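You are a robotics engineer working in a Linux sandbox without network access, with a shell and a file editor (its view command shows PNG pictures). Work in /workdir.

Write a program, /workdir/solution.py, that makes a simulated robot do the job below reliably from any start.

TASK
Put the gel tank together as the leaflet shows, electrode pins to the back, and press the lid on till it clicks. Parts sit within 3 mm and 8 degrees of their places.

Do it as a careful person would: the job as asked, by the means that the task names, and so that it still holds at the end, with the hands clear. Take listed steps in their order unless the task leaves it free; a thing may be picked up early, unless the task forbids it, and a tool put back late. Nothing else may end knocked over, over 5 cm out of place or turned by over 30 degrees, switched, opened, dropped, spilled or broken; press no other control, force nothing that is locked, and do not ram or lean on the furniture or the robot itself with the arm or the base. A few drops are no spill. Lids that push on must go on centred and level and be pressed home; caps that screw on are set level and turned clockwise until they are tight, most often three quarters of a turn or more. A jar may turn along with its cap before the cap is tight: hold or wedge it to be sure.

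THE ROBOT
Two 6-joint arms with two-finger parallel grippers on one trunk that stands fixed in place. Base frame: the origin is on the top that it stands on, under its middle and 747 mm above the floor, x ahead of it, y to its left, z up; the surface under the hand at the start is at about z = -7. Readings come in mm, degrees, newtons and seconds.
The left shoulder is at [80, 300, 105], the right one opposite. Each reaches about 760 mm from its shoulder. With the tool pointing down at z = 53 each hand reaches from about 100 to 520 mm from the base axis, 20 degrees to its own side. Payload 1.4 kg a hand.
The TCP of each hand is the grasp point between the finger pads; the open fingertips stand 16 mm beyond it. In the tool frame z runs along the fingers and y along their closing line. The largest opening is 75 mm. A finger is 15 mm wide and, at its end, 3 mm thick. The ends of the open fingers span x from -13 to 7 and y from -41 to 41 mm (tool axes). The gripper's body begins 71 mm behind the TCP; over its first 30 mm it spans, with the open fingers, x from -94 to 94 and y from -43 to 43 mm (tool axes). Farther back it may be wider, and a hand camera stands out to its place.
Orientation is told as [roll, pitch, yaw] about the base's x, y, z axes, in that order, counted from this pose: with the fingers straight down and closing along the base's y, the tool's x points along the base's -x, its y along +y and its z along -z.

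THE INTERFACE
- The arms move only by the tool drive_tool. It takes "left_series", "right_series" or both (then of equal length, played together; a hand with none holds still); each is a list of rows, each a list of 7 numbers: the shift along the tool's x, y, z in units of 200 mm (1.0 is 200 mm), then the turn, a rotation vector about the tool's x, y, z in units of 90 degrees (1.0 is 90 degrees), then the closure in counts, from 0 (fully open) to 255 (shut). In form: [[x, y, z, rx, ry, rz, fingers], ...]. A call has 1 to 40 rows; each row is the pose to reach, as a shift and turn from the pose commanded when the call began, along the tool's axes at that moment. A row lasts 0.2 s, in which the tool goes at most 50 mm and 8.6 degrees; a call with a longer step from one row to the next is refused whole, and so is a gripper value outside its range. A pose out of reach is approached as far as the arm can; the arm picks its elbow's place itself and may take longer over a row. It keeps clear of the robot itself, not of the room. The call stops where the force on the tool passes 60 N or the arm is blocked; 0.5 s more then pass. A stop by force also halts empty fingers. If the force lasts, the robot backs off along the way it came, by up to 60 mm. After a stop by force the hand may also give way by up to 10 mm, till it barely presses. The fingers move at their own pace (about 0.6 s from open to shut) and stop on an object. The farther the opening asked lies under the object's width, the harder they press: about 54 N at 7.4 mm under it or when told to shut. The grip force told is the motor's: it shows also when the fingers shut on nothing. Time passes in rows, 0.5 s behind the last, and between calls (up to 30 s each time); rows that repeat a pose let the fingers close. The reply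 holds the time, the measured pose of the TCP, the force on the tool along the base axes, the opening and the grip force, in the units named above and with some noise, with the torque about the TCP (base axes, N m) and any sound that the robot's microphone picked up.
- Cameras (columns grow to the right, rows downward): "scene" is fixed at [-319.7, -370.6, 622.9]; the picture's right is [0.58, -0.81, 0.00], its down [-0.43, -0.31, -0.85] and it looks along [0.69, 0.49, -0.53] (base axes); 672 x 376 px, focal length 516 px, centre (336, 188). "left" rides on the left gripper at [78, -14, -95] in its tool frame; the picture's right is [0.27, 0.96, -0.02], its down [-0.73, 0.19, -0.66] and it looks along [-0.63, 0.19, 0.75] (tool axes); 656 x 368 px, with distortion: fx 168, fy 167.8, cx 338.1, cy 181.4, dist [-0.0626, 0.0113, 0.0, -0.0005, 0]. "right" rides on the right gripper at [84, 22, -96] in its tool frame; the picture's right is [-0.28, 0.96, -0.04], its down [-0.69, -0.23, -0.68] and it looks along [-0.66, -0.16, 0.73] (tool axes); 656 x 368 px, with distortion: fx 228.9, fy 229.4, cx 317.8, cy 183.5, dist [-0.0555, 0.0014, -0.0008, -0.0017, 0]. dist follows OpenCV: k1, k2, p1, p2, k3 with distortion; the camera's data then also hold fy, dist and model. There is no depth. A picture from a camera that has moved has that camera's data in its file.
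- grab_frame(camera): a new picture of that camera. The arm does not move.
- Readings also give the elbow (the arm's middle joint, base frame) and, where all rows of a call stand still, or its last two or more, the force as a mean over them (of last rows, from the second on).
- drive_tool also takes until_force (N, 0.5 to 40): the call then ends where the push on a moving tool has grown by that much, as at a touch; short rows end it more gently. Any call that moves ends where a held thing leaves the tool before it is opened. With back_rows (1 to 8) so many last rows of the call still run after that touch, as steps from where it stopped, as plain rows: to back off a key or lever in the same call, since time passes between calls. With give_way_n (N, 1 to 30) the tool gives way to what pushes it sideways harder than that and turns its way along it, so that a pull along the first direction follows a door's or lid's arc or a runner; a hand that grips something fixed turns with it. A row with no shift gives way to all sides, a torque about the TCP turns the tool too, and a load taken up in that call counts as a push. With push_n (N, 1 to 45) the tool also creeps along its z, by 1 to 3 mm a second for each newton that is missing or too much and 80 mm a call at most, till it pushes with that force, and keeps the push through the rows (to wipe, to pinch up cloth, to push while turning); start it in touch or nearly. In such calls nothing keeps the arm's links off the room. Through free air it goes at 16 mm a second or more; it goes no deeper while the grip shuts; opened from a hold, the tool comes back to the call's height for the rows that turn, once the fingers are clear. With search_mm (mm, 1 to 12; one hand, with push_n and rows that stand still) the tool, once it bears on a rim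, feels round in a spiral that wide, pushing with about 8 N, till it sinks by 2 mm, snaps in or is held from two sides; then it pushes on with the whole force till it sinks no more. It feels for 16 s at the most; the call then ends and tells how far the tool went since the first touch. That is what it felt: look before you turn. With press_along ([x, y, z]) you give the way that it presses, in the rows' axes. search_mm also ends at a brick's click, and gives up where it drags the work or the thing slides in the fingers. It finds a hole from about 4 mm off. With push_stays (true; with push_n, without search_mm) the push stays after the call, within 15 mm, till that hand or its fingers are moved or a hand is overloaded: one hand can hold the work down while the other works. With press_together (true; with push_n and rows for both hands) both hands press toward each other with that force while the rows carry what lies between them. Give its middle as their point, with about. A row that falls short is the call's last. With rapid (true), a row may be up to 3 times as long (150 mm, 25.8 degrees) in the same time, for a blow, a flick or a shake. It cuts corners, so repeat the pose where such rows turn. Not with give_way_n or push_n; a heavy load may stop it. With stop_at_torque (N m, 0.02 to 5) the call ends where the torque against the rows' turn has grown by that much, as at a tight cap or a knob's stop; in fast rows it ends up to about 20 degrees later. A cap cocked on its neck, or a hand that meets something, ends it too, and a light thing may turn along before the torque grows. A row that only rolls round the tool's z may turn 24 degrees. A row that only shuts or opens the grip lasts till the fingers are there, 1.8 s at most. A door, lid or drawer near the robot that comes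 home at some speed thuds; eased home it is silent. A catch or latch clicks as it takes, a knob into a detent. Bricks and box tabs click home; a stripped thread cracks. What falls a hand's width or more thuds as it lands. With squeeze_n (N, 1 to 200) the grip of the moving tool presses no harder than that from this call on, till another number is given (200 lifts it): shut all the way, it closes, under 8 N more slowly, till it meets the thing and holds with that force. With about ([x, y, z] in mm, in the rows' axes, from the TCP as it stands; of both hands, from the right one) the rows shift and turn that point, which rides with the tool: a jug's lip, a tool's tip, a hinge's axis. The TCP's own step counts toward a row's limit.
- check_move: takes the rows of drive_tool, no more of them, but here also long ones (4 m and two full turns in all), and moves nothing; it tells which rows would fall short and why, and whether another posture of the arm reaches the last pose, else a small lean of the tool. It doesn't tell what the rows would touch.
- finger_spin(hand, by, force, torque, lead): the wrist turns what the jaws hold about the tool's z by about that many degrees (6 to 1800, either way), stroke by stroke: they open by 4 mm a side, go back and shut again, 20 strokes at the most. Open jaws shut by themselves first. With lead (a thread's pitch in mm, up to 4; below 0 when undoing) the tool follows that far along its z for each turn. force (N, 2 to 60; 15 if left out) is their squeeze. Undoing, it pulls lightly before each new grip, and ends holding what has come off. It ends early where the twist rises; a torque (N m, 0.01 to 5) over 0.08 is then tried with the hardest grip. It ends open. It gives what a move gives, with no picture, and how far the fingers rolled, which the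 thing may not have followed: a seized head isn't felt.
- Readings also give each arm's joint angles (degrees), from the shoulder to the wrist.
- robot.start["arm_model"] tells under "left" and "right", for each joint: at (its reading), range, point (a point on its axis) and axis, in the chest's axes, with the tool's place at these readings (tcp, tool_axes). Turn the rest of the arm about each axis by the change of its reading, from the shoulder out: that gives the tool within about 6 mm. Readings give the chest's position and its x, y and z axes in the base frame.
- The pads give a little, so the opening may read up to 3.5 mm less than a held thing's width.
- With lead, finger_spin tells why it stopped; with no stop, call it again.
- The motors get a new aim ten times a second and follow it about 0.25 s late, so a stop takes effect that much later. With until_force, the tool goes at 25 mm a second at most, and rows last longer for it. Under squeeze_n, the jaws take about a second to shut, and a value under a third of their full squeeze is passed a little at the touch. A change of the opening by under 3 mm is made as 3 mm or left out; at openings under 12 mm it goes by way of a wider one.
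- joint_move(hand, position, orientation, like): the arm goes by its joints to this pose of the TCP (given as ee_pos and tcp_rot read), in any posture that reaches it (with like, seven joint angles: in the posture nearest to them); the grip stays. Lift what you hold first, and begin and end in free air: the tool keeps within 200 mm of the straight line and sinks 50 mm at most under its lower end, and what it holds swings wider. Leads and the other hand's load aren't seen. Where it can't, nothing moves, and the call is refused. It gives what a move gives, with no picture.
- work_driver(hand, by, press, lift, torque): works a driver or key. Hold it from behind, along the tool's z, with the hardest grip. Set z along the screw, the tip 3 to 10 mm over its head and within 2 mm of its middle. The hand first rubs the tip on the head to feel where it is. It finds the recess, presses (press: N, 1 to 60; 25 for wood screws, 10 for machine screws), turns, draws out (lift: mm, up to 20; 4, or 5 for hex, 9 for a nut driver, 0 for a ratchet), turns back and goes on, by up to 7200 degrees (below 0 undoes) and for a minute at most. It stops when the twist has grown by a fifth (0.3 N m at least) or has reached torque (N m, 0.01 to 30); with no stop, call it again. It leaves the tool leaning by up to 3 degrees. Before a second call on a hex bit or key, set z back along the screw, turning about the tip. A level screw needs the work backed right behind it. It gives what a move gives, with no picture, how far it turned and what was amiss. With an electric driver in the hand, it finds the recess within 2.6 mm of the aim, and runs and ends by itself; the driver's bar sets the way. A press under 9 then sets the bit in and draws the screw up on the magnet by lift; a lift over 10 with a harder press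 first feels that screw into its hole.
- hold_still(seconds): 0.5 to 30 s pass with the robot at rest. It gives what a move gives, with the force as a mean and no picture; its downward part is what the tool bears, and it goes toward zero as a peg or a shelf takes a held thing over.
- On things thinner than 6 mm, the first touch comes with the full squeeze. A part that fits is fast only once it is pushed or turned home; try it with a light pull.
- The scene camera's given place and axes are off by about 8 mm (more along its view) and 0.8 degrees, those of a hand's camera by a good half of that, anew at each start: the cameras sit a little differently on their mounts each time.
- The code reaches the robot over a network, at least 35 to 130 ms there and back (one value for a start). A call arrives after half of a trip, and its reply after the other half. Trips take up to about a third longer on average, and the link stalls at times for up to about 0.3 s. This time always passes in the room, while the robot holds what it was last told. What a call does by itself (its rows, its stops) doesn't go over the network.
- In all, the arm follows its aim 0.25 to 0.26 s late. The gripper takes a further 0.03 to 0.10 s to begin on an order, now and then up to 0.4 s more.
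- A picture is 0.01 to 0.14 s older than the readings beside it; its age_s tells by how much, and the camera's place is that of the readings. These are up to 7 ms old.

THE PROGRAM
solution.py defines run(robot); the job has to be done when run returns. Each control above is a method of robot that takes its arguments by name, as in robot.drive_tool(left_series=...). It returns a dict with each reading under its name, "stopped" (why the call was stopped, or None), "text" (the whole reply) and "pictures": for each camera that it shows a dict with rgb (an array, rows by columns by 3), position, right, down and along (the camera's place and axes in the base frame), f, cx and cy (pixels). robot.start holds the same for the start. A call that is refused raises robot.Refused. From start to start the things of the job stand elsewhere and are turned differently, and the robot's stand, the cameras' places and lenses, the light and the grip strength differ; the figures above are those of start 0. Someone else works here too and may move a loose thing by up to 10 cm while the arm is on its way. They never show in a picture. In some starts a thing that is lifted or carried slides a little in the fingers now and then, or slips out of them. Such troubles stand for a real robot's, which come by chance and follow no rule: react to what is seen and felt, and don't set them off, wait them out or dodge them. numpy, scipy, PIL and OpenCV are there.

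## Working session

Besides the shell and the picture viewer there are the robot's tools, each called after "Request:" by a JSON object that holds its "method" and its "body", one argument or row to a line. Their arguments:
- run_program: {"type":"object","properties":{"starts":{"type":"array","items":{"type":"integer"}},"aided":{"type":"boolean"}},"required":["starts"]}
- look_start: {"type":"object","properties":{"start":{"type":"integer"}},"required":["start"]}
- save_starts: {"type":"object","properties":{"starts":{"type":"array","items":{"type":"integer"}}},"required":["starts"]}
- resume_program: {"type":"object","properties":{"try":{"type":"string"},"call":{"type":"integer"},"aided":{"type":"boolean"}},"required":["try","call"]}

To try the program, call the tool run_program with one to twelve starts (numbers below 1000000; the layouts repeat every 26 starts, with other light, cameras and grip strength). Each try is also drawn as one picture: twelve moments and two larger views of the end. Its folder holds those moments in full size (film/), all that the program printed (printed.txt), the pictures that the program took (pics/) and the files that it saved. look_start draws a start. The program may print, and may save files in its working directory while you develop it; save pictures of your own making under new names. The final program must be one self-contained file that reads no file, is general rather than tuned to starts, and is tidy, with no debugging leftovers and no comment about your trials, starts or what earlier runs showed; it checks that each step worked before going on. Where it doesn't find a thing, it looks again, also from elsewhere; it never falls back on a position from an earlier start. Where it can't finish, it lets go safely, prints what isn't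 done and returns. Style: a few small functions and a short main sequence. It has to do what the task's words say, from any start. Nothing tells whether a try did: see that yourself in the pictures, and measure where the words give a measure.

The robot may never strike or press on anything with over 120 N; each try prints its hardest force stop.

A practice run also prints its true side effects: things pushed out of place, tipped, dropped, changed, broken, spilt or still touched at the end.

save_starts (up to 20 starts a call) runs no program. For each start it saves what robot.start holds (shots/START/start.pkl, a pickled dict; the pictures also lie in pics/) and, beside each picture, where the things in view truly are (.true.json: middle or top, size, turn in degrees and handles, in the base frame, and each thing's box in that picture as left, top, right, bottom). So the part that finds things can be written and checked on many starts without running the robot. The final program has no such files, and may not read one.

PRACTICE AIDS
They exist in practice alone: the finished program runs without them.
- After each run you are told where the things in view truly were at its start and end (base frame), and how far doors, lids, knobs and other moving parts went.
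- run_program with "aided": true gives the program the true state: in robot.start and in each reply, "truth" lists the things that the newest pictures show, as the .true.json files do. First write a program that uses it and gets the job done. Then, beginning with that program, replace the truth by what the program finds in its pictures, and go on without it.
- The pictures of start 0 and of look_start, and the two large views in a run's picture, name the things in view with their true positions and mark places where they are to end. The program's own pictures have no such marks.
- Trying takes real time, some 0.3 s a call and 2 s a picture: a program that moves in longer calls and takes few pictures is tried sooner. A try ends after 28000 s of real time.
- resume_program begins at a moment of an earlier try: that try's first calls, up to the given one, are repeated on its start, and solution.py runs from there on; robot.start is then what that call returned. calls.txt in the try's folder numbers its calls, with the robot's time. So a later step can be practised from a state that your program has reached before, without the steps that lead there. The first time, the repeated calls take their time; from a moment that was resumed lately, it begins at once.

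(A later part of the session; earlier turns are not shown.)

```bash
cd /workdir && ls && cat build.sh dev.py ex3.py
```

```text
al.py
am.py
am2.py
ba.py
ba2.py
build.sh
core.py
dev.py
ex1.py
ex2.py
ex3.py
fg.py
ld.py
lib0.py
mont.py
pics
runs
shots
solution.py
src
start0
tru.py
v
vis0.py
#!/bin/bash
cd /workdir
cat src/*.py > core.py
if [ "$1" = dev ]; then shift; cat core.py "$@" dev.py > solution.py; else cp core.py solution.py; fi
python3 -c "import solution; solution.run" && wc -l solution.py


import pickle as _pickle, time as _time
class _Rec:
    def __init__(s, robot): s._r = robot; s.start = robot.start; s.Refused = robot.Refused; s.log = []
    def __getattr__(s, name):
        def call(**kw):
            r = getattr(s._r, name)(**kw)
            keep = dict(r)
            if r.get('pictures'):
                keep['pictures'] = {c: {k: v for k, v in p.items() if k != 'rgb'} for c, p in r['pictures'].items()}
            s.log.append((name, kw, keep)); return r
        return call
_run = run
def run(robot):
    global REC
    REC = _Rec(robot); t = _time.time()
    try: _run(REC)
    finally:
        _pickle.dump((robot.start, REC.log), open('log.pkl', 'wb'))
        print('real %.0f cpu %.0f' % (_time.time() - t, _time.process_time()))
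OVERVIEWS = [(270, 210, 5), (270, 150, 30), (290, 130, 60)]
def run(robot):
    bench = Bench(robot)
    for arm in bench.arms:
        arm.send([pose(z=45) @ arm.command @ pose(ry=-8)])
    for arm in bench.arms:
        for x, y, h in OVERVIEWS:
            arm.send([pointing(x, arm.side * y, 185, -arm.side * h, 15)] * 2)
            bench.snap(arm)
        arm.park()
    robot.grab_frame(camera='scene')
```

```bash
cd /workdir && cat src/1_geometry.py
```

```text
"""Put the gel tank together: electrodes, tray, gates, combs, lid.

Every picture of a hand camera is matched, edge by edge, against models of the kit. A Kalman
filter turns the matches into the places of the parts and the errors of both arms. All poses are
in the kit's frame and at its nominal size: origin on the board under the tank's middle, x to
the right, y to the back, z up; lengths in mm, angles in degrees.
"""
import functools
import itertools
from collections import namedtuple

import cv2
import numpy as np
from numpy.linalg import inv, norm
from scipy.linalg import block_diag
from scipy.spatial.transform import Rotation

RANDOM = np.random.default_rng(0)
BOTH = (-1, 1)


class Trouble(Exception):
    """A step did not work out."""


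# ---------------------------------------------------------------- poses

def twist(vector):
    """Poses from shifts and rotation vectors, six numbers each."""
    vector = np.asarray(vector, float)
    poses = np.tile(np.eye(4), vector.shape[:-1] + (1, 1))
    turns = Rotation.from_rotvec(np.radians(vector[..., 3:]).reshape(-1, 3)).as_matrix()
    poses[..., :3, :3] = turns.reshape(vector.shape[:-1] + (3, 3))
    poses[..., :3, 3] = vector[..., :3]
    return poses


def untwist(poses):
    turns = Rotation.from_matrix(poses[..., :3, :3].reshape(-1, 3, 3)).as_rotvec(degrees=True)
    return np.concatenate([poses[..., :3, 3], turns.reshape(poses.shape[:-2] + (3,))], -1)


def pose(x=0, y=0, z=0, rx=0, ry=0, rz=0):
    return twist(np.stack(np.broadcast_arrays(x, y, z, rx, ry, rz), -1))


def pointing(x, y, z, heading, lean):
    """A tool that points down and leans toward its heading, with its camera behind."""
    return pose(x, y, z, rz=heading) @ pose(ry=180 - np.asarray(lean))


def turned(poses, vectors):
    return vectors @ np.swapaxes(poses[..., :3, :3], -1, -2)


def moved(poses, points):
    return turned(poses, points) + poses[..., None, :3, 3]


def tilt(poses):
    """The angle between a pose's z axis and the vertical."""
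    return np.degrees(np.arccos(np.minimum(abs(poses[..., 2, 2]), 1)))


def unit(vectors):
    return vectors / (norm(vectors, axis=-1, keepdims=True) + 1e-9)


def ramp(value, zero, one):
    return np.clip((value - zero) / (one - zero), 0, 1)


def grid(*axes):
    return [mesh.ravel() for mesh in np.meshgrid(*axes, indexing="ij")]


# ---------------------------------------------------------------- shapes

def rectangle(x0, x1, y0, y1, z):
    return [(x0, y0, z), (x1, y0, z), (x1, y1, z), (x0, y1, z)]


def box(half_x, half_y, bottom, top, x=0, y=0):
    """A list of one solid. A solid is convex and given by its two level faces."""
    return [[rectangle(x - half_x, x + half_x, y - half_y, y + half_y, z) for z in (bottom, top)]]


def post(radius, bottom, top, x, y):
    turns = np.radians(np.arange(0, 360, 30))
    return [[[(x + radius * np.cos(a), y + radius * np.sin(a), z) for a in turns]
             for z in (bottom, top)]]


def fence(half_x, half_y, wall, bottom, top, x=0, y=0):
    """Four walls round an opening of the given size."""
    return [solid for side in BOTH for solid in
            box(wall / 2, half_y + wall, bottom, top, x + side * (half_x + wall / 2), y)
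            + box(half_x, wall / 2, bottom, top, x, y + side * (half_y + wall / 2))]


def notched_walls(half_x, notches, x=0, y=0):
    """The two walls of the tray or of a rack."""
    ends = [-half_x] + [notch + side * 3.6 for notch in notches for side in BOTH] + [half_x]
    teeth = [solid for side in BOTH for a, b in zip(ends[::2], ends[1::2])
             for solid in box((b - a) / 2, 1.9, 18, 26, x + (a + b) / 2, y + side * 26)]
    return teeth + box(half_x, 1.9, 0, 18, x, y - 26) + box(half_x, 1.9, 0, 18, x, y + 26)


def faces(solid):
    """The outward planes of a solid: its sides, then its two level faces."""
    first, second = np.array(solid, float)
    sides = unit(np.cross(np.roll(first, -1, 0) - first, second - first))
    normals = np.vstack([sides, [[0, 0, 1]] * 2])
    anchors = np.vstack([first, first[0], second[0]])
    normals *= np.sign((normals * (anchors - np.mean(solid, (0, 1)))).sum(1))[:, None]
    return np.c_[normals, -(normals * anchors).sum(1)]


def edge_points(solid):
    """Points along a solid's edges, each with the edge's direction and its two faces' normals."""
    first, second = np.array(solid, float)
    normals, count = faces(solid)[:, :3], len(first)
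    for i, j in zip(range(count), np.roll(range(count), -1)):
        for a, b, k in (first[i], first[j], -2), (second[i], second[j], -1), (first[j], second[j], j):
            steps = int(np.clip(norm(b - a) / 2.2, 1, 120))
            for share in (np.arange(steps) + 0.501) / steps:
                yield a + share * (b - a), unit(b - a), normals[i], normals[k]


class Shape:
    """A rigid thing of convex solids: opaque ones, clear ones that show their outline, and
    unseen ones that only take up room. Paint lists points that show a known colour."""

    def __init__(self, opaque, clear=(), unseen=(), paint=()):
        solids = [*opaque, *clear, *unseen]
        planes = [faces(solid) for solid in solids]
        self.planes = np.array([np.resize(p, (max(map(len, planes)), 4)) for p in planes])
        self.opaque = self.planes[:len(opaque)]
        self.paint = [(colour, np.array(points, float)) for colour, points in paint]
        rows = [np.array(list(edge_points(solid))) for solid in solids]
        owner = np.repeat(range(len(solids)), [len(row) for row in rows])
        self.skin, along, one, other = np.concatenate(rows).transpose(1, 0, 2)
        filled = sum(self.distance(self.skin + 0.05 * (a * one + b * other), self.opaque) < 0
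                     for a in BOTH for b in BOTH)
        is_opaque = owner < len(opaque)
        keep = np.where(is_opaque, filled == 1, owner < len(opaque) + len(clear))
        self.points, self.along = self.skin[keep], along[keep]
        self.normals = np.stack([one[keep], other[keep]])
        self.sharp = (is_opaque & ((one * other).sum(1) < 0.7))[keep]

    def distance(self, points, planes=None):
        """About how far each point lies outside the solids; negative inside."""
        planes = self.planes if planes is None else planes
        return (np.inner(points, planes[..., :3]) + planes[..., 3]).max(-1).min(-1)

    def hides(self, points, eye, margin):
        """Which lines of sight pass through the opaque solids, grown by the margin."""
        near, far = (np.inner(p, self.opaque[..., :3]) + self.opaque[..., 3] - margin
                     for p in (points, eye))
        cut = near / (near - far + 1e-12)
        enter = np.where(near > 0, np.where(far > 0, 2, cut), 0).max(-1)
        leave = np.where((far > 0) & (near <= 0), cut, 1).min(-1)
        return (enter < leave).any(-1)

    def facing(self, eye, index=slice(None)):
        """For each edge point, how many of its two faces look toward the eye."""
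        normals = self.normals[:, index]
        return (np.inner(eye, normals) > (normals * self.points[index]).sum(-1)).sum(-2)

    def shows(self, eye, index=slice(None)):
        facing = self.facing(eye, index)
        return (facing == 1) | ((facing == 2) & self.sharp[index])


def gap(one, one_pose, other, other_pose):
    """The least distance between two shapes."""
    between = inv(one_pose) @ other_pose
    return min(one.distance(moved(between, other.skin)).min(),
               other.distance(moved(inv(between), one.skin)).min())


@functools.lru_cache(None)
def hand_shape(opening):
    """The gripper in its tool frame: wedge-shaped fingers, body, wrist and camera."""
    sections = [(-7.6, 8.4, 1.8, 11.4), (-27, 10, 5.9, -16.8), (-55, 11.4, 21.6, -58),
                (-60, 11.4, 21.6, -66)]
    fingers = []
    for side in BOTH:
        levels = [rectangle(far, near, side * opening / 2, side * (opening / 2 + thick), z)
                  for far, near, thick, z in sections]
        fingers += zip(levels, levels[1:])
    body = box(46, max(50, opening / 2 + 23), -110, -66, -34)
    return Shape(fingers + body,
                 unseen=box(75, 70, -270, -110, -44) + box(27, 45, -135, -78, 88))


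# ---------------------------------------------------------------- the kit

TABLE, FLOOR, PLATFORM, RIM, TANK_TOP, PIN_TOP = -8, 9, 26, 30, 68, 85
SLOT_X, GATE_NOTCHES, COMB_NOTCHES = 92, (-52, 52), (-26, 0, 26)
GATE_RACK, COMB_RACK = (34, (-18, 18), 175, -60), (48.5, (-33, 0, 33), -270, -30)


def kit_shape():
    """The board with its racks and the tank; the table and the leaflet's room are kept clear."""
    solids = box(340, 155, TABLE, 0) + notched_walls(*GATE_RACK) + notched_walls(*COMB_RACK)
    solids += box(68, 47.5, FLOOR, PLATFORM) + fence(61.2, 29.2, 3, PLATFORM, RIM)
    for side in BOTH:
        solids += fence(6.1, 28.6, 3.8, 0, 11.8, side * 175.1, side * 85.1)
        solids += fence(6.1, 28.6, 3.8, FLOOR, RIM, side * SLOT_X)
        for end in BOTH:
            solids += box(3.2, 13.2, 0, 7, side * 123.7, end * 46.3)
            solids += box(13.2, 3.2, 0, 7, side * 113.7, end * 56.3)
    leaflet = [rectangle(-240, 300, 170, 400, TABLE), rectangle(-240, 300, 323, 400, 280)]
    table = box(900, 500, -60, TABLE)
    return Shape(solids, unseen=fence(115, 47.5, 5, 0, TANK_TOP) + table + [leaflet])


def electrode_shape(colour):
    return Shape(box(5.5, 28, 0, 56) + post(1.9, 56, 76, 0, 18),
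                 paint=[(colour, [(0, y, z) for y in (-20, 0, 20) for z in (20, 35, 50)]),
                        ("warm", [(0, 18, z) for z in (63, 66, 69, 72)])])


KIT = kit_shape()
TRAY = Shape(box(60, 27.9, 0, 4.5) + notched_walls(60, sorted(GATE_NOTCHES + COMB_NOTCHES)),
             paint=[("white", [(x, y, z) for x in (-52, -20, 20, 52)
                               for y, z in ((-26, 14), (0, 4), (26, 14))])])
GATE = Shape(box(3, 32, 13.7, 33.7) + box(3, 22.7, 0, 13.7))
COMB = Shape(box(3, 32, 12.5, 32.5), unseen=box(1, 21, 0, 12.5),
             paint=[("warm", [(0, y, z) for y in (-27, -10, 10, 27) for z in (24, 31)])])
LID = Shape(box(27.3, 7.2, 12.7, 33) + post(9.1, 12.7, 26.6, -SLOT_X, 18)
            + post(9.1, 12.7, 26.6, SLOT_X, 18),
            clear=box(120, 52.5, 7.7, 12.7), unseen=fence(111, 44, 3, 0, 7.7),
            paint=[("blue", [(x, 0, z) for x in (-20, 0, 20) for z in (17, 27)]),
                   ("red", [(SLOT_X + x, 18 + y, 20) for x in (-4, 4) for y in (-4, 4)]),
                   ("black", [(x - SLOT_X, 18 + y, 20) for x in (-4, 4) for y in (-4, 4)])])
```

```bash
cd /workdir && cat src/2_vision.py
```

```text
# ---------------------------------------------------------------- pictures

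Match = namedtuple("Match", "pose weight pull score")


class View:
    """A picture with its lens; pose is the camera's place in the kit's frame, once known."""

    def __init__(self, picture):
        self.picture = picture
        self.rgb = cv2.GaussianBlur(np.asarray(picture["rgb"], np.float32), (0, 0), 0.5)
        self.slopes = [cv2.Scharr(self.rgb, -1, *order) / 32 for order in ((1, 0), (0, 1))]
        self.faint = max(5.0, 2.5 * float(np.median(norm(self.slopes[0], axis=2))))
        self.free = np.zeros(self.rgb.shape[:2], np.uint8)
        self.free[3:-3, 3:-3] = 1
        self.pose = None

    def project(self, points):
        """The pixels of points given in the camera's frame."""
        lens = self.picture
        k1, k2, p1, p2, k3 = map(float, lens["dist"])
        depth = np.maximum(points[..., 2], 0.01)
        x, y = points[..., 0] / depth, points[..., 1] / depth
        r2 = np.minimum(x * x + y * y, 5)
        bend = 1 + r2 * (k1 + r2 * (k2 + r2 * k3)) + np.clip(2 * (p1 * y + p2 * x), -0.1, 0.1)
        return np.stack([(x * bend + p2 * r2) * lens["f"] + lens["cx"] - 0.5,
                         (y * bend + p1 * r2) * lens["fy"] + lens["cy"] - 0.5], -1)

    def cells(self, points):
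        """Row and column of each point, and whether the picture shows that pixel."""
        last = np.array(self.free.shape[::-1]) - 1
        column, row = np.moveaxis(np.clip(self.project(points) + 0.5, 0, last).astype(int), -1, 0)
        central = points[..., 0] ** 2 + points[..., 1] ** 2 < 4 * points[..., 2].clip(0) ** 2
        return row, column, central & (self.free[row, column] > 0)

    def across(self, points, along):
        """The normals, in the picture, of edges through these points."""
        return unit(self.project(points + along) - self.project(points))[..., ::-1] * [-1, 1]

    def cover(self, shape, placed):
        """Mark the pixels that a shape, placed in the camera's frame, covers."""
        points = moved(placed, shape.skin)
        for planes in shape.opaque:
            own = (shape.distance(shape.skin, planes[None]) < 0.1) & (points[:, 2] > 5)
            outline = cv2.convexHull(self.project(points[own]).astype(np.int32))
            cv2.fillConvexPoly(self.free, outline, 0)
            cv2.polylines(self.free, [outline], True, 0, 5)

    def edges_near(self, pixels, normals, reach):
        """Offsets and strengths of the clearest edges that cross each pixel's normal."""
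        steps = np.arange(-reach - 1, reach + 1.1, 0.5)
        along = normals[:, ::-1] * [1, -1]
        spots = [(pixels + shift * along)[:, None] + steps[:, None] * normals[:, None]
                 for shift in (-1.2, 0, 1.2)]
        slopes = np.mean([[cv2.remap(slope, spot.astype(np.float32), None, cv2.INTER_CUBIC)
                           for slope in self.slopes] for spot in spots], 0)
        rise, skew = (norm(np.einsum("dmkc,md->mkc", slopes, way), axis=2)
                      for way in (normals, along))
        before, here, after = rise[:, :-2], rise[:, 1:-1], rise[:, 2:]
        peak = (here >= before) & (here > after) & (skew[:, 1:-1] < 0.5 * here)
        strength = peak * here ** 2 / (here ** 2 + self.faint ** 2)
        strength *= np.sqrt(here / (cv2.dilate(here, np.ones((1, 13))) + 1e-9))
        offset = steps[1:-1] + peak * (after - before) / (4 * abs(2 * here - before - after) + 1e-9)
        best = np.argsort(-strength, axis=1)[:, :2 + reach // 3]
        return np.take_along_axis(offset, best, 1), np.take_along_axis(strength, best, 1)

    def edge_maps(self):
        """For twelve directions, how much more edge lies near each pixel than round about."""
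        x, y = self.slopes
        xx, yy, xy = (cv2.GaussianBlur(p.sum(2), (0, 0), 0.8) for p in (x * x, y * y, x * y))
        maps = []
        for angle in np.radians(np.arange(0, 360, 30)):
            edge = ((xx - yy) * np.cos(angle) + 2 * xy * np.sin(angle)) / (
                xx + yy + 1.5 * self.faint ** 2)
            edge = cv2.dilate(np.float32(edge.clip(0) ** 2), np.ones((3, 3)))
            maps.append(cv2.GaussianBlur(edge, (0, 0), 1.5) - 0.6 * cv2.blur(edge, (25, 25)))
        return np.array(maps, np.float16)

    def colours(self):
        """How well each pixel fits each paint, judged against the board's own colour."""
        board = moved(inv(self.pose), np.stack(grid(range(-320, 321, 10), range(-140, 141, 10), 0), 1))
        row, column, seen = self.cells(board)
        ground = np.median(self.rgb[row[seen], column[seen]], 0) if seen.any() else 128
        red, _, blue = np.moveaxis((self.rgb + 8) / (ground + 8), 2, 0)
        return dict(vivid_colours(self.rgb), white=ramp(red, 1.05, 1.45),
                    black=ramp(np.maximum(red, blue), 0.85, 0.5), blue=ramp(blue / red, 1.1, 1.35))


def vivid_colours(rgb):
    """Maps of red, and of warm: orange, brass, yellow or green."""
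    hue, saturation, value = np.moveaxis(cv2.cvtColor(rgb, cv2.COLOR_RGB2HSV), 2, 0)
    vivid = ramp(saturation * value / (value + 20), 0.2, 0.36)
    return dict(red=vivid * ramp(abs((hue + 185) % 360 - 180), 26, 16),
                warm=vivid * ramp(hue, 6, 14) * ramp(hue, 165, 150))


def pull_to_edges(offset, strength, slope, mean, cov):
    """The twist that best lays model points on picture edges, from many tries within its prior."""
    firmness = inv(cov)
    tries = np.vstack([np.zeros(6), RANDOM.multivariate_normal(mean, cov, 300, method="eigh")])
    widest = np.clip(np.sqrt(np.mean(slope @ cov * slope) * 6), 1, 3)
    for width, keep in zip(np.geomspace(widest, 0.8, 7), (20, 20, 10, 6, 3, 1, 1)):
        miss = offset - (tries @ slope.T)[..., None]
        like = strength * np.exp(-0.5 * (miss / width) ** 2)
        pick = like.argmax(2)[..., None]
        miss, like = (np.take_along_axis(a, pick, 2)[..., 0] for a in (miss, like))
        back = (mean - tries) @ firmness
        best = np.argsort((back * (mean - tries)).sum(1) - 1.5 * like.sum(1))[:keep]
        weight = (slope.T * like[best, None]) @ slope
        pull = (like * miss)[best] @ slope
        step = np.linalg.solve(weight + firmness, (pull + back[best])[..., None])[..., 0]
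        tries = tries[best] + step
    return tries[0], weight[0], pull[0] - weight[0] @ step[0], like[best[0]].mean()


def match(view, shape, index, expected, cov):
    """Fit the given edge points of a shape, expected at a pose in the camera's frame."""
    placed, nudges = expected, twist(0.01 * np.eye(6))
    for share in (1, 0.3):
        points = moved(placed, shape.points[index])
        pixels, normals = view.project(points), view.across(points, turned(placed, shape.along[index]))
        shifts = view.project(moved(placed @ nudges, shape.points[index])) - pixels
        slope = (shifts * normals).sum(2).T / 0.01
        reach = int(np.clip(3 * share * np.sqrt((slope @ cov * slope).sum(1)).max(), 3, 24))
        step, weight, pull, score = pull_to_edges(*view.edges_near(pixels, normals, reach), slope,
                                                  untwist(inv(placed) @ expected), cov)
        placed = placed @ twist(step)
    return Match(placed, weight, pull, score)


def visible(view, shape, placed, others=()):
    """Evenly spaced edge points of a shape that neither it nor the other shapes hide."""
    eye, points = inv(placed)[:3, 3], moved(placed, shape.points)
    row, column, seen = view.cells(points)
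    sideways = abs((unit(shape.points - eye) * shape.along).sum(1)) < 0.95
    index = np.flatnonzero(seen & sideways & shape.shows(eye))
    index = index[~shape.hides(shape.points[index], eye, -0.03)]
    for other, where, margin in others:
        back = inv(where)
        index = index[~other.hides(moved(back, points[index]), back[:3, 3], margin)]
    return index[np.unique(row[index] // 3 * 1000 + column[index] // 3, return_index=True)[1]]


def edge_score(view, shape, placed, count):
    """For many poses in the camera's frame: the summed edge response, and the points in view."""
    index = np.linspace(0, len(shape.points) - 1, count).astype(int)
    points = moved(placed, shape.points[index]).astype(np.float32)
    normals = view.across(points, turned(placed, shape.along[index]).astype(np.float32))
    direction = np.rint(np.arctan2(normals[..., 1], normals[..., 0]) * 12 / np.pi).astype(int) % 12
    row, column, seen = view.cells(points)
    seen &= shape.shows(-np.einsum("nji,nj->ni", placed[:, :3, :3], placed[:, :3, 3]), index)
    return (view.edge_maps[direction, row, column] * seen).sum(1, float), seen.sum(1)


def paint_scores(views, shape, poses):
    """For each paint of a shape, the share of its points that show it; a half where none is seen."""
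    scores = []
    for colour, points in shape.paint:
        hits, count = 0.25, 0.5
        for view in views:
            row, column, seen = view.cells(moved(inv(view.pose) @ poses, points))
            hits = hits + (view.colours[colour][row, column] * seen).sum(-1)
            count = count + seen.sum(-1)
        scores.append(hits / count)
    return scores


def climb(poses, score, spread, rounds=6):
    """Improve each pose by random steps that shrink; the best comes first."""
    for size in np.geomspace(1, 0.25, rounds):
        steps = RANDOM.normal(size=(len(poses), 40, 6)) * spread * size
        steps[:, 0] = 0
        tries = poses[:, None] @ twist(steps)
        scores = score(tries.reshape(-1, 4, 4)).reshape(len(poses), -1)
        poses = tries[np.arange(len(poses)), scores.argmax(1)]
    return poses[np.argsort(-scores.max(1))]


def blobs(mask, count):
    """The pixels, as column and row, of the largest patches of a mask."""
    _, labels, stats, _ = cv2.connectedComponentsWithStats(mask.astype(np.uint8))
    largest = 1 + np.argsort(-stats[1:, cv2.CC_STAT_AREA])[:count]
    return [np.argwhere(labels == i)[:, ::-1] for i in largest if stats[i, cv2.CC_STAT_AREA] > 20]


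# ---------------------------------------------------------------- what is known

class Belief:
    """A Kalman filter over the kit's place and size, the arms' errors and the parts' poses."""

    def __init__(self):
        self.mean, self.cov = np.zeros(0), np.zeros((0, 0))

    def add(self, spread):
        self.mean = np.r_[self.mean, np.zeros(len(spread))]
        self.cov = block_diag(self.cov, np.diag(np.square(spread)))
        return slice(len(self.mean) - len(spread), len(self.mean))

    def loosen(self, span, spread, keep=1.0):
        self.mean[span] *= keep
        self.cov[span] *= keep
        self.cov[:, span] *= keep
        self.cov[span, span] += np.diag(np.square(spread))

    def linearise(self, predict, around):
        states = self.mean + np.vstack([0 * self.mean, 1e-4 * np.eye(len(self.mean))])
        twists = untwist(inv(around) @ predict(states))
        return twists[0], (twists[1:] - twists[0]).T / 1e-4

    def expect(self, predict):
        """A pose that depends on the state, with its covariance."""
        expected = predict(self.mean)
        slope = self.linearise(predict, expected)[1]
        return expected, slope @ self.cov @ slope.T

    def fuse(self, predict, found):
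        prior = self.mean
        for _ in range(4):
            miss, slope = self.linearise(predict, found.pose)
            gain = self.cov @ slope.T @ inv(np.eye(6) + found.weight @ slope @ self.cov @ slope.T)
            self.mean = prior + gain @ (found.pull + found.weight @ (slope @ (self.mean - prior) - miss))
        cov = self.cov - gain @ found.weight @ slope @ self.cov
        self.cov = (cov + cov.T) / 2
```

```bash
cd /workdir && cat src/3_arm.py src/4_bench.py
```

```text
# ---------------------------------------------------------------- arms

SHOULDER, UPPER_ARM, FOREARM, WRIST, TCP = (20, 0, 105), 264, 252.2, 74, (44, 0, 166)
JOINT_LOW, JOINT_HIGH = np.array([[-110, -40, 22, -70, -80, -114], [110, 110, 150, 99.5, 80, 114]])
JOINT_USUAL = np.array([0, 25, 65, 90, 0, 0])
PLAY = np.array([0.8, 0.8, 0.6, 0.15, 0.15, 0.15])
SAFE_HEIGHT = PIN_TOP + 14
WIDEST = 75


def forward(joints):
    """The tool's pose over the arm's foot."""
    swing, shoulder, elbow, pitch, side, roll = np.moveaxis(joints, -1, 0)
    return (pose(rz=swing) @ pose(*SHOULDER, ry=shoulder) @ pose(z=UPPER_ARM, ry=elbow)
            @ pose(z=FOREARM, ry=pitch) @ pose(z=WRIST, rx=side) @ pose(rz=roll) @ pose(*TCP))


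def backward(tools):
    """The joints for tool poses over the arm's foot; the elbow is straight where out of reach."""
    x, y, z = np.moveaxis(tools[..., :3, 3] - tools[..., :3, :3] @ TCP, -1, 0)
    swing = np.arctan2(y, x)
    turn = pose(rz=-np.degrees(swing)) @ tools
    down = np.arctan2(turn[..., 0, 2], turn[..., 2, 2]) % (2 * np.pi)
    out = np.hypot(x, y) - SHOULDER[0] - WRIST * np.sin(down)
    up = z - SHOULDER[2] - WRIST * np.cos(down)
    stretch = (out ** 2 + up ** 2 - UPPER_ARM ** 2 - FOREARM ** 2) / (2 * UPPER_ARM * FOREARM)
    elbow = np.arccos(np.clip(stretch, -1, 1))
    shoulder = np.arctan2(out, up) - np.arctan2(FOREARM * np.sin(elbow),
                                                UPPER_ARM + FOREARM * np.cos(elbow))
    side = -np.arcsin(np.clip(turn[..., 1, 2], -1, 1))
    roll = np.arctan2(turn[..., 1, 0], turn[..., 1, 1])
    return np.degrees(np.stack([swing, shoulder, elbow, down - shoulder - elbow, side, roll], -1))


def between(start, end, step):
    """Poses from start to end that are at most a step, or 8 degrees, apart."""
    change = untwist(inv(start) @ end)
    count = int(max(norm(change[:3]) / step, norm(change[3:]) / 8)) + 1
    return list(start @ twist(np.outer(np.arange(1, count + 1) / count, change)))


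class Arm:
    """One arm with its camera. Its readings are corrected by the errors learnt from pictures."""

    def __init__(self, bench, name, side):
        self.bench, self.robot, self.belief = bench, bench.robot, bench.belief
        self.name, self.side, self.held = name, side, None
        self.foot = pose(*self.robot.start["arm_model"][name]["point"][0][:2])
        self.stand = self.belief.add([3, 3, 3, 0.8, 0.8, 0.1])
        self.offsets = self.belief.add([1.5, 2, 2, 2.5, 2, 2.5])
        self.gains = self.belief.add([0.003, 0.01, 0.01, 0.01, 0.01, 0.003])
        self.bracket = self.belief.add([3, 3, 5, 0.3, 0.3, 0.4])
        self.play = self.belief.add(PLAY)
        self.read(self.robot.start)
        self.command, self.closure = self.foot @ forward(self.joints), 0
        picture = self.robot.start["pictures"][name]
        axes = np.array([picture[axis] for axis in ("right", "down", "along")]).T
        camera = pose(*picture["position"], *Rotation.from_matrix(axes).as_rotvec(degrees=True))
        self.mount = inv(self.command) @ camera

    def read(self, reply):
        roll, pitch, yaw = reply[self.name + "_tcp_rot"]
        tool = pose(*reply[self.name + "_ee_pos"], rz=yaw) @ pose(ry=pitch) @ pose(rx=roll)
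        self.joints = backward(inv(self.foot) @ tool @ pose(ry=180))
        self.opening = reply[self.name + "_opening"]

    def tool(self, state=None, joints=None, then=np.eye(4)):
        """Where the tool, or a frame that rides on it, truly is."""
        state = self.belief.mean if state is None else state
        joints = self.joints if joints is None else joints
        joints = joints + state[..., self.offsets] + state[..., self.gains] * (joints - JOINT_USUAL)
        tool = (inv(self.bench.kit_pose(state)) @ self.foot @ twist(state[..., self.stand])
                @ forward(joints) @ twist(state[..., self.play]) @ then)
        tool[..., :3, 3] /= self.bench.size(state)[..., None]
        return tool

    def lens(self, state):
        return self.mount @ twist(state[..., self.bracket])

    def camera(self, state):
        return self.tool(state, then=self.lens(state))

    def aim(self):
        """Where the tool was last told to be."""
        return self.tool(joints=backward(inv(self.foot) @ self.command))

    def solve(self, tools):
        """The joint readings that put the tool at these poses."""
        state, tools = self.belief.mean, np.array(tools)
        tools[..., :3, 3] *= self.bench.size()
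        joints = backward(inv(self.foot @ twist(state[self.stand])) @ self.bench.kit_pose(state)
                          @ tools @ inv(twist(state[self.play])))
        return JOINT_USUAL + (joints - state[self.offsets] - JOINT_USUAL) / (1 + state[self.gains])

    def slack(self, tools):
        """How many degrees the tightest joint has left at these poses."""
        joints = self.solve(tools)
        return np.minimum(joints - JOINT_LOW, JOINT_HIGH - joints).min(-1)

    def send(self, commands, step=45, **options):
        """Drive through poses given as the robot reads them; stop where the robot stops."""
        rows = [row for ends in zip([self.command, *commands], commands) for row in between(*ends, step)]
        for first in range(0, len(rows), 40):
            chunk = np.array(rows[first:first + 40])
            series = untwist(inv(self.command) @ chunk) / [200, 200, 200, 90, 90, 90]
            options[self.name + "_series"] = [row + [self.closure] for row in series.tolist()]
            before = forward(self.joints)
            reply = self.robot.drive_tool(**options)
            for arm in self.bench.arms:
                arm.read(reply)
            keep = np.exp(-(norm(untwist(inv(before) @ forward(self.joints))) + 8) / 80)
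            self.belief.loosen(self.play, PLAY * np.sqrt(1 - keep ** 2), keep)
            self.command = chunk[-1]
            if reply["stopped"] or "push_n" in options:
                self.command = self.foot @ forward(self.joints)
                break
        return reply

    def drive(self, tools, step=45, **options):
        return self.send(self.foot @ forward(self.solve(tools)), step, **options)

    def move(self, tools, step=45):
        """Drive through free air."""
        stopped = self.drive(tools, step)["stopped"]
        if stopped:
            raise Trouble(f"the {self.name} arm was stopped: {stopped}")

    def set_jaws(self, width, **options):
        self.closure = float(np.clip(255 * (1 - width * self.bench.size() / WIDEST), 0, 255))
        self.send([self.command] * 5, **options)

    def eased(self, tool):
        """The pose, leaning away from the arm's foot as little as brings it within reach."""
        swing = self.solve(tool)[0] - untwist(self.bench.kit_pose(self.belief.mean))[5]
        hinge = pose(*tool[:3, 3], rz=swing)
        leaning = hinge @ pose(ry=-np.arange(50)) @ inv(hinge) @ tool
        return leaning[np.argmax(np.minimum(self.slack(leaning), 0))]

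    def rise(self, tool):
        """The way from a pose straight up till hand and load are clear of everything."""
        skin = hand_shape(WIDEST).skin
        if self.held:
            skin = np.vstack([skin, moved(self.held.in_hand(), self.held.shape.skin)])
        path = [self.eased(tool)]
        while len(path) < 20:
            lacking = SAFE_HEIGHT - moved(path[-1], skin)[:, 2].min()
            if lacking < 1:
                break
            tool = pose(z=min(lacking, 20)) @ tool
            path.append(self.eased(tool))
        return path

    def travel(self, goal):
        """Go up, across and down to a pose."""
        up, down = self.rise(self.aim()), self.rise(goal)[::-1]
        first, last = self.solve([up[-1], down[0]])
        count = int(norm((last - first) * [1.6, 1, 1, 0.5, 1, 1]) / 7) + 2
        across = [self.rise(self.tool(joints=joints))[-1] for joints in np.linspace(first, last, count)]
        self.move(up[1:] + across[1:-1] + down + down[-1:])

    def settle(self, goal, within=0.6):
        """Nudge the soft arm till the tool is at the goal."""
        for _ in range(4):
            miss = untwist(inv(self.tool()) @ goal)
            if norm(miss[:3]) < within and norm(miss[3:]) < 0.5:
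                break
            self.move([self.aim() @ twist(miss)])

    def park(self):
        home = self.tool(joints=np.array([self.side * 10, -12, 100, 72, 0, 0]))
        if norm(untwist(inv(self.tool()) @ home)) > 20:
            self.travel(home)


# ---------------------------------------------------------------- parts

Grasp = namedtuple("Grasp", "pose width cost")
LYING = (1.5, 1.5, 1, 1, 1, 1.5)


def grasps(height, along_y, along_x):
    """Grips from above. The jaws close along the part's y or x; each is a width and a cost."""
    return [Grasp(pointing(0, 0, height, heading, lean), width, cost)
            for headings, (width, cost) in (((0, 180), along_y), ((-90, 90), along_x))
            for heading in headings for lean in range(-10, 51, 5)]


class Part:
    """A loose part: its model, the ways to grip it, and where it lies or how it is held."""

    def __init__(self, bench, name, shape, grips, keyed=False):
        self.belief, self.name, self.shape, self.grasps = bench.belief, name, shape, grips
        self.keyed = keyed
        self.span = self.belief.add(LYING)
        self.anchor = self.arm = None
        self.score = 0

    def lay(self, where, spread=LYING):
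        if self.arm:
            self.arm.held = None
        self.anchor, self.arm = where, None
        self.belief.loosen(self.span, spread, keep=0)

    def in_hand(self):
        return twist(self.belief.mean[self.span]) @ self.anchor

    def pose(self, state=None):
        state = self.belief.mean if state is None else state
        change = twist(state[..., self.span])
        return self.arm.tool(state) @ change @ self.anchor if self.arm else self.anchor @ change


class Bench:
    """The robot, the kit and its parts, as far as they are known."""

    def __init__(self, robot):
        self.robot, self.belief = robot, Belief()
        self.kit = self.belief.add([40, 120, 7, 0.01, 0.01, 7])
        self.scale = self.belief.add([0.03])
        self.arms = [Arm(self, "left", 1), Arm(self, "right", -1)]
        self.electrodes = [Part(self, colour + " electrode", electrode_shape(colour),
                                grasps(46, (56, 1), (11, 0)), keyed=True) for colour in ("black", "red")]
        self.tray = Part(self, "tray", TRAY, grasps(22, (56, 0), (120, np.inf)))
        self.gates = [Part(self, "gate", GATE, grasps(27, (64, 1), (6, 0))) for _ in GATE_NOTCHES]
        self.combs = [Part(self, "comb", COMB, grasps(26, (64, 1), (6, 0))) for _ in COMB_NOTCHES]
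        self.lid = Part(self, "lid", LID, grasps(30, (14.5, 1), (55, 0)), keyed=True)
        self.parts = [*self.electrodes, self.tray, *self.combs, self.lid, *self.gates]

    def kit_pose(self, state):
        """The kit's frame in the robot's: somewhere in front of it, and facing it."""
        return pose(x=350, z=3) @ twist(state[..., self.kit]) @ pose(rz=-90)

    def size(self, state=None):
        return 0.97 + (self.belief.mean if state is None else state)[..., self.scale.start]

    def hand(self, tool):
        """The pose that brings a hand shape, which is in true millimetres, into the kit's frame."""
        return tool @ np.diag([1 / self.size()] * 3 + [1])

    def things(self, but=None):
        """Shape and pose of the kit and of each part that has been found."""
        return [(KIT, np.eye(4))] + [(part.shape, part.pose()) for part in self.parts
                                     if part is not but and part.anchor is not None]

    def blockers(self, camera, but):
        """What may hide a part, or the kit, from a camera: shape, pose in its frame and margin."""
        things = [(shape, where, -0.5) for shape, where in self.things(but) if shape is not but]
        hands = [(hand_shape(round(arm.opening)), self.hand(arm.tool()), 1.2) for arm in self.arms]
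        return [(shape, inv(camera) @ where, margin) for shape, where, margin in hands + things]

    def track(self, view, arm, part=None):
        """Match a part, or the kit, in a picture and learn from it. Tell how well it fits."""
        shape = part.shape if part else KIT

        def predict(state):
            return inv(arm.camera(state)) @ (part.pose(state) if part else np.eye(4))

        expected, cov = self.belief.expect(predict)
        index = visible(view, shape, expected, self.blockers(arm.camera(self.belief.mean), part or KIT))
        if len(index) < 15:
            return None
        found = match(view, shape, index, expected, cov)
        if found.score > FITS:
            self.belief.fuse(predict, found)
        return found.score

    def snap(self, arm):
        return View(self.robot.grab_frame(camera=arm.name)["pictures"][arm.name])

    def look(self, arm, *parts):
        """Take a picture; locate the camera on the kit, then the given parts."""
        view = self.snap(arm)
        view.score = self.track(view, arm)
        for part in parts:
            part.score = self.track(view, arm, part)
        view.pose = arm.camera(self.belief.mean)
        view.cover(hand_shape(round(arm.opening)), inv(arm.lens(self.belief.mean)))
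        return view


# ---------------------------------------------------------------- finding things

FITS = 0.33


def calibrate_bracket(bench, arm, views):
    """Learn how the camera sits from the outline of the open fingers, which all views share."""
    view = View(dict(views[0].picture, rgb=np.mean([each.rgb for each in views], 0)))
    hand, eye = hand_shape(WIDEST), arm.mount[:3, 3]
    index = visible(view, hand, inv(arm.mount))
    index = index[(hand.facing(eye, index) == 1) & (hand.points[index, 2] > -56)]
    outward = unit(np.cross(hand.along[index], hand.points[index] - eye))
    outward *= np.sign((outward * hand.normals[:, index].sum(0)).sum(1))[:, None]
    tries = inv(arm.mount @ pose(*grid(range(-10, 11), range(-10, 11), range(-16, 17, 2))))
    light = np.log(view.rgb.mean(2) + 15)
    inner, outer = (light[view.cells(moved(tries, hand.points[index] + side * outward))[:2]]
                    for side in BOTH)
    best = tries[np.tanh(3 * (outer - inner)).mean(1).argmax()]
    found = match(view, hand, index, best, np.diag([1, 1, 1, 0.1, 0.1, 0.1]))
    bench.belief.fuse(lambda state: inv(arm.lens(state)), found)
    return found.score


def find_kit(bench, arm, view):
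    """Search a picture for the kit, trying each red patch as the tank's red slot."""
    belief, best = bench.belief, None
    view.cover(hand_shape(WIDEST), inv(arm.lens(belief.mean)))
    cameras = arm.camera(RANDOM.multivariate_normal(belief.mean, belief.cov, 2500, method="eigh"))
    rays = np.stack(grid(*[np.arange(-2, 2, 0.01)] * 2, 1), 1)
    slot = pose(SLOT_X, 0, RIM - 7)

    def score(slots):
        total, count = edge_score(view, KIT, slots @ inv(slot), 400)
        return total / (count + 60)

    for patch in blobs(vivid_colours(view.rgb)["red"] * view.free > 0.5, 4):
        ray = rays[norm(view.project(rays) - patch.mean(0), axis=1).argmin()]
        sight, guesses = cameras[:, :3, :3] @ ray, cameras.copy()
        guesses[:, :3, 3] = slot[:3, 3] + sight * ((cameras[:, 2, 3] - slot[2, 3]) / sight[:, 2])[:, None]
        slots = inv(guesses) @ slot
        for placed in climb(slots[np.argsort(-score(slots))[:16]], score, [3, 3, 4, 2, 2, 2], 8)[:3]:
            placed = placed @ inv(slot)
            index = visible(view, KIT, placed)
            if len(index) > 250:
                found = match(view, KIT, index, placed, np.diag([4, 4, 9, 1, 1, 1]))
                best = found if best is None or found.score > best.score else best
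    if best is None or best.score < 0.42:
        return False
    belief.fuse(lambda state: inv(arm.camera(state)), best)
    return True


def likeness(views, shape, poses, count):
    """A quick measure of how well a shape fits the views at each pose."""
    total, seen = np.sum([edge_score(view, shape, inv(view.pose) @ poses, count) for view in views], 0)
    paints = paint_scores(views, shape, poses)
    return total / (seen + 0.5 * count) + (0.5 * np.mean(paints, 0) if paints else 0)


def confirm(bench, part, views, where, spread):
    """Fit a part in one view after the other. Return its pose and how well it fits them all."""
    cov, total, count = np.diag(np.square(spread)), 0, 20
    for view in sorted(views, key=lambda view: norm(view.pose[:3, 3] - where[:3, 3])):
        expected = inv(view.pose) @ where
        index = visible(view, part.shape, expected, bench.blockers(view.pose, part)[2:])
        if len(index) >= 15:
            found = match(view, part.shape, index, expected, cov)
            where, cov = view.pose @ found.pose, inv(inv(cov) + found.weight) + 0.05 * np.eye(6)
            total, count = total + found.score * len(index), count + len(index)
    return where, total / count


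def distinct(poses, scores, count):
    """The best poses, leaving out those close to a better one."""
    poses, chosen = poses[np.argsort(-scores)[:3000]], []
    while len(poses) and len(chosen) < count:
        chosen.append(poses[0])
        poses = poses[norm((poses - poses[0])[:, :3] * [25, 25, 25, 1], axis=(1, 2)) > 8]
    return np.array(chosen)


def search(bench, part, views, stances, middle, reach):
    """Look for a part within reach of a point, standing in any of the stances at any turn."""
    shape, centre = part.shape, part.shape.points.mean(0)
    x, y = grid(*(np.arange(at - far, at + far, 3.5) for at, far in zip(middle, reach)))
    poses, scores = [], []
    for stance in stances:
        stance = pose(*-moved(stance, centre[None])[0, :2]) @ stance
        spots = pose(x, y)
        if shape.paint:
            colour, points = shape.paint[0]
            cells = [view.cells(moved(inv(view.pose) @ spots @ stance, points.mean(0)[None]))
                     for view in views]
            votes = sum((view.colours[colour][row, column] - 0.6) * seen
                        for view, (row, column, seen) in zip(views, cells))
            spots = spots[np.argsort(-votes[:, 0])[:2500]]
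        for turn in range(0, 360 if part.keyed else 180, 6):
            tries = spots @ pose(rz=turn) @ stance
            fit = likeness(views, shape, tries, 48)
            best = np.argsort(-fit)[:100]
            poses.append(tries[best])
            scores.append(fit[best])
    rocking = 3 if np.ptp(shape.skin[:, 0]) > 100 else 0.7
    spread = [2, 2, rocking, rocking, rocking, 2.5]
    poses = climb(distinct(np.concatenate(poses), np.concatenate(scores), 24),
                  lambda tries: likeness(views, shape, tries, 150), spread)
    poses = [where for where in distinct(poses, -np.arange(len(poses)), 24)
             if all(gap(shape, where, *thing) > -4 for thing in bench.things(part)[1:])][:4]
    results = [confirm(bench, part, views, where, spread) for where in poses]
    return sorted([(where, fit, paint_scores(views, shape, where)) for where, fit in results],
                  key=lambda r: -r[1] - (np.mean(r[2]) if r[2] else 0))
```

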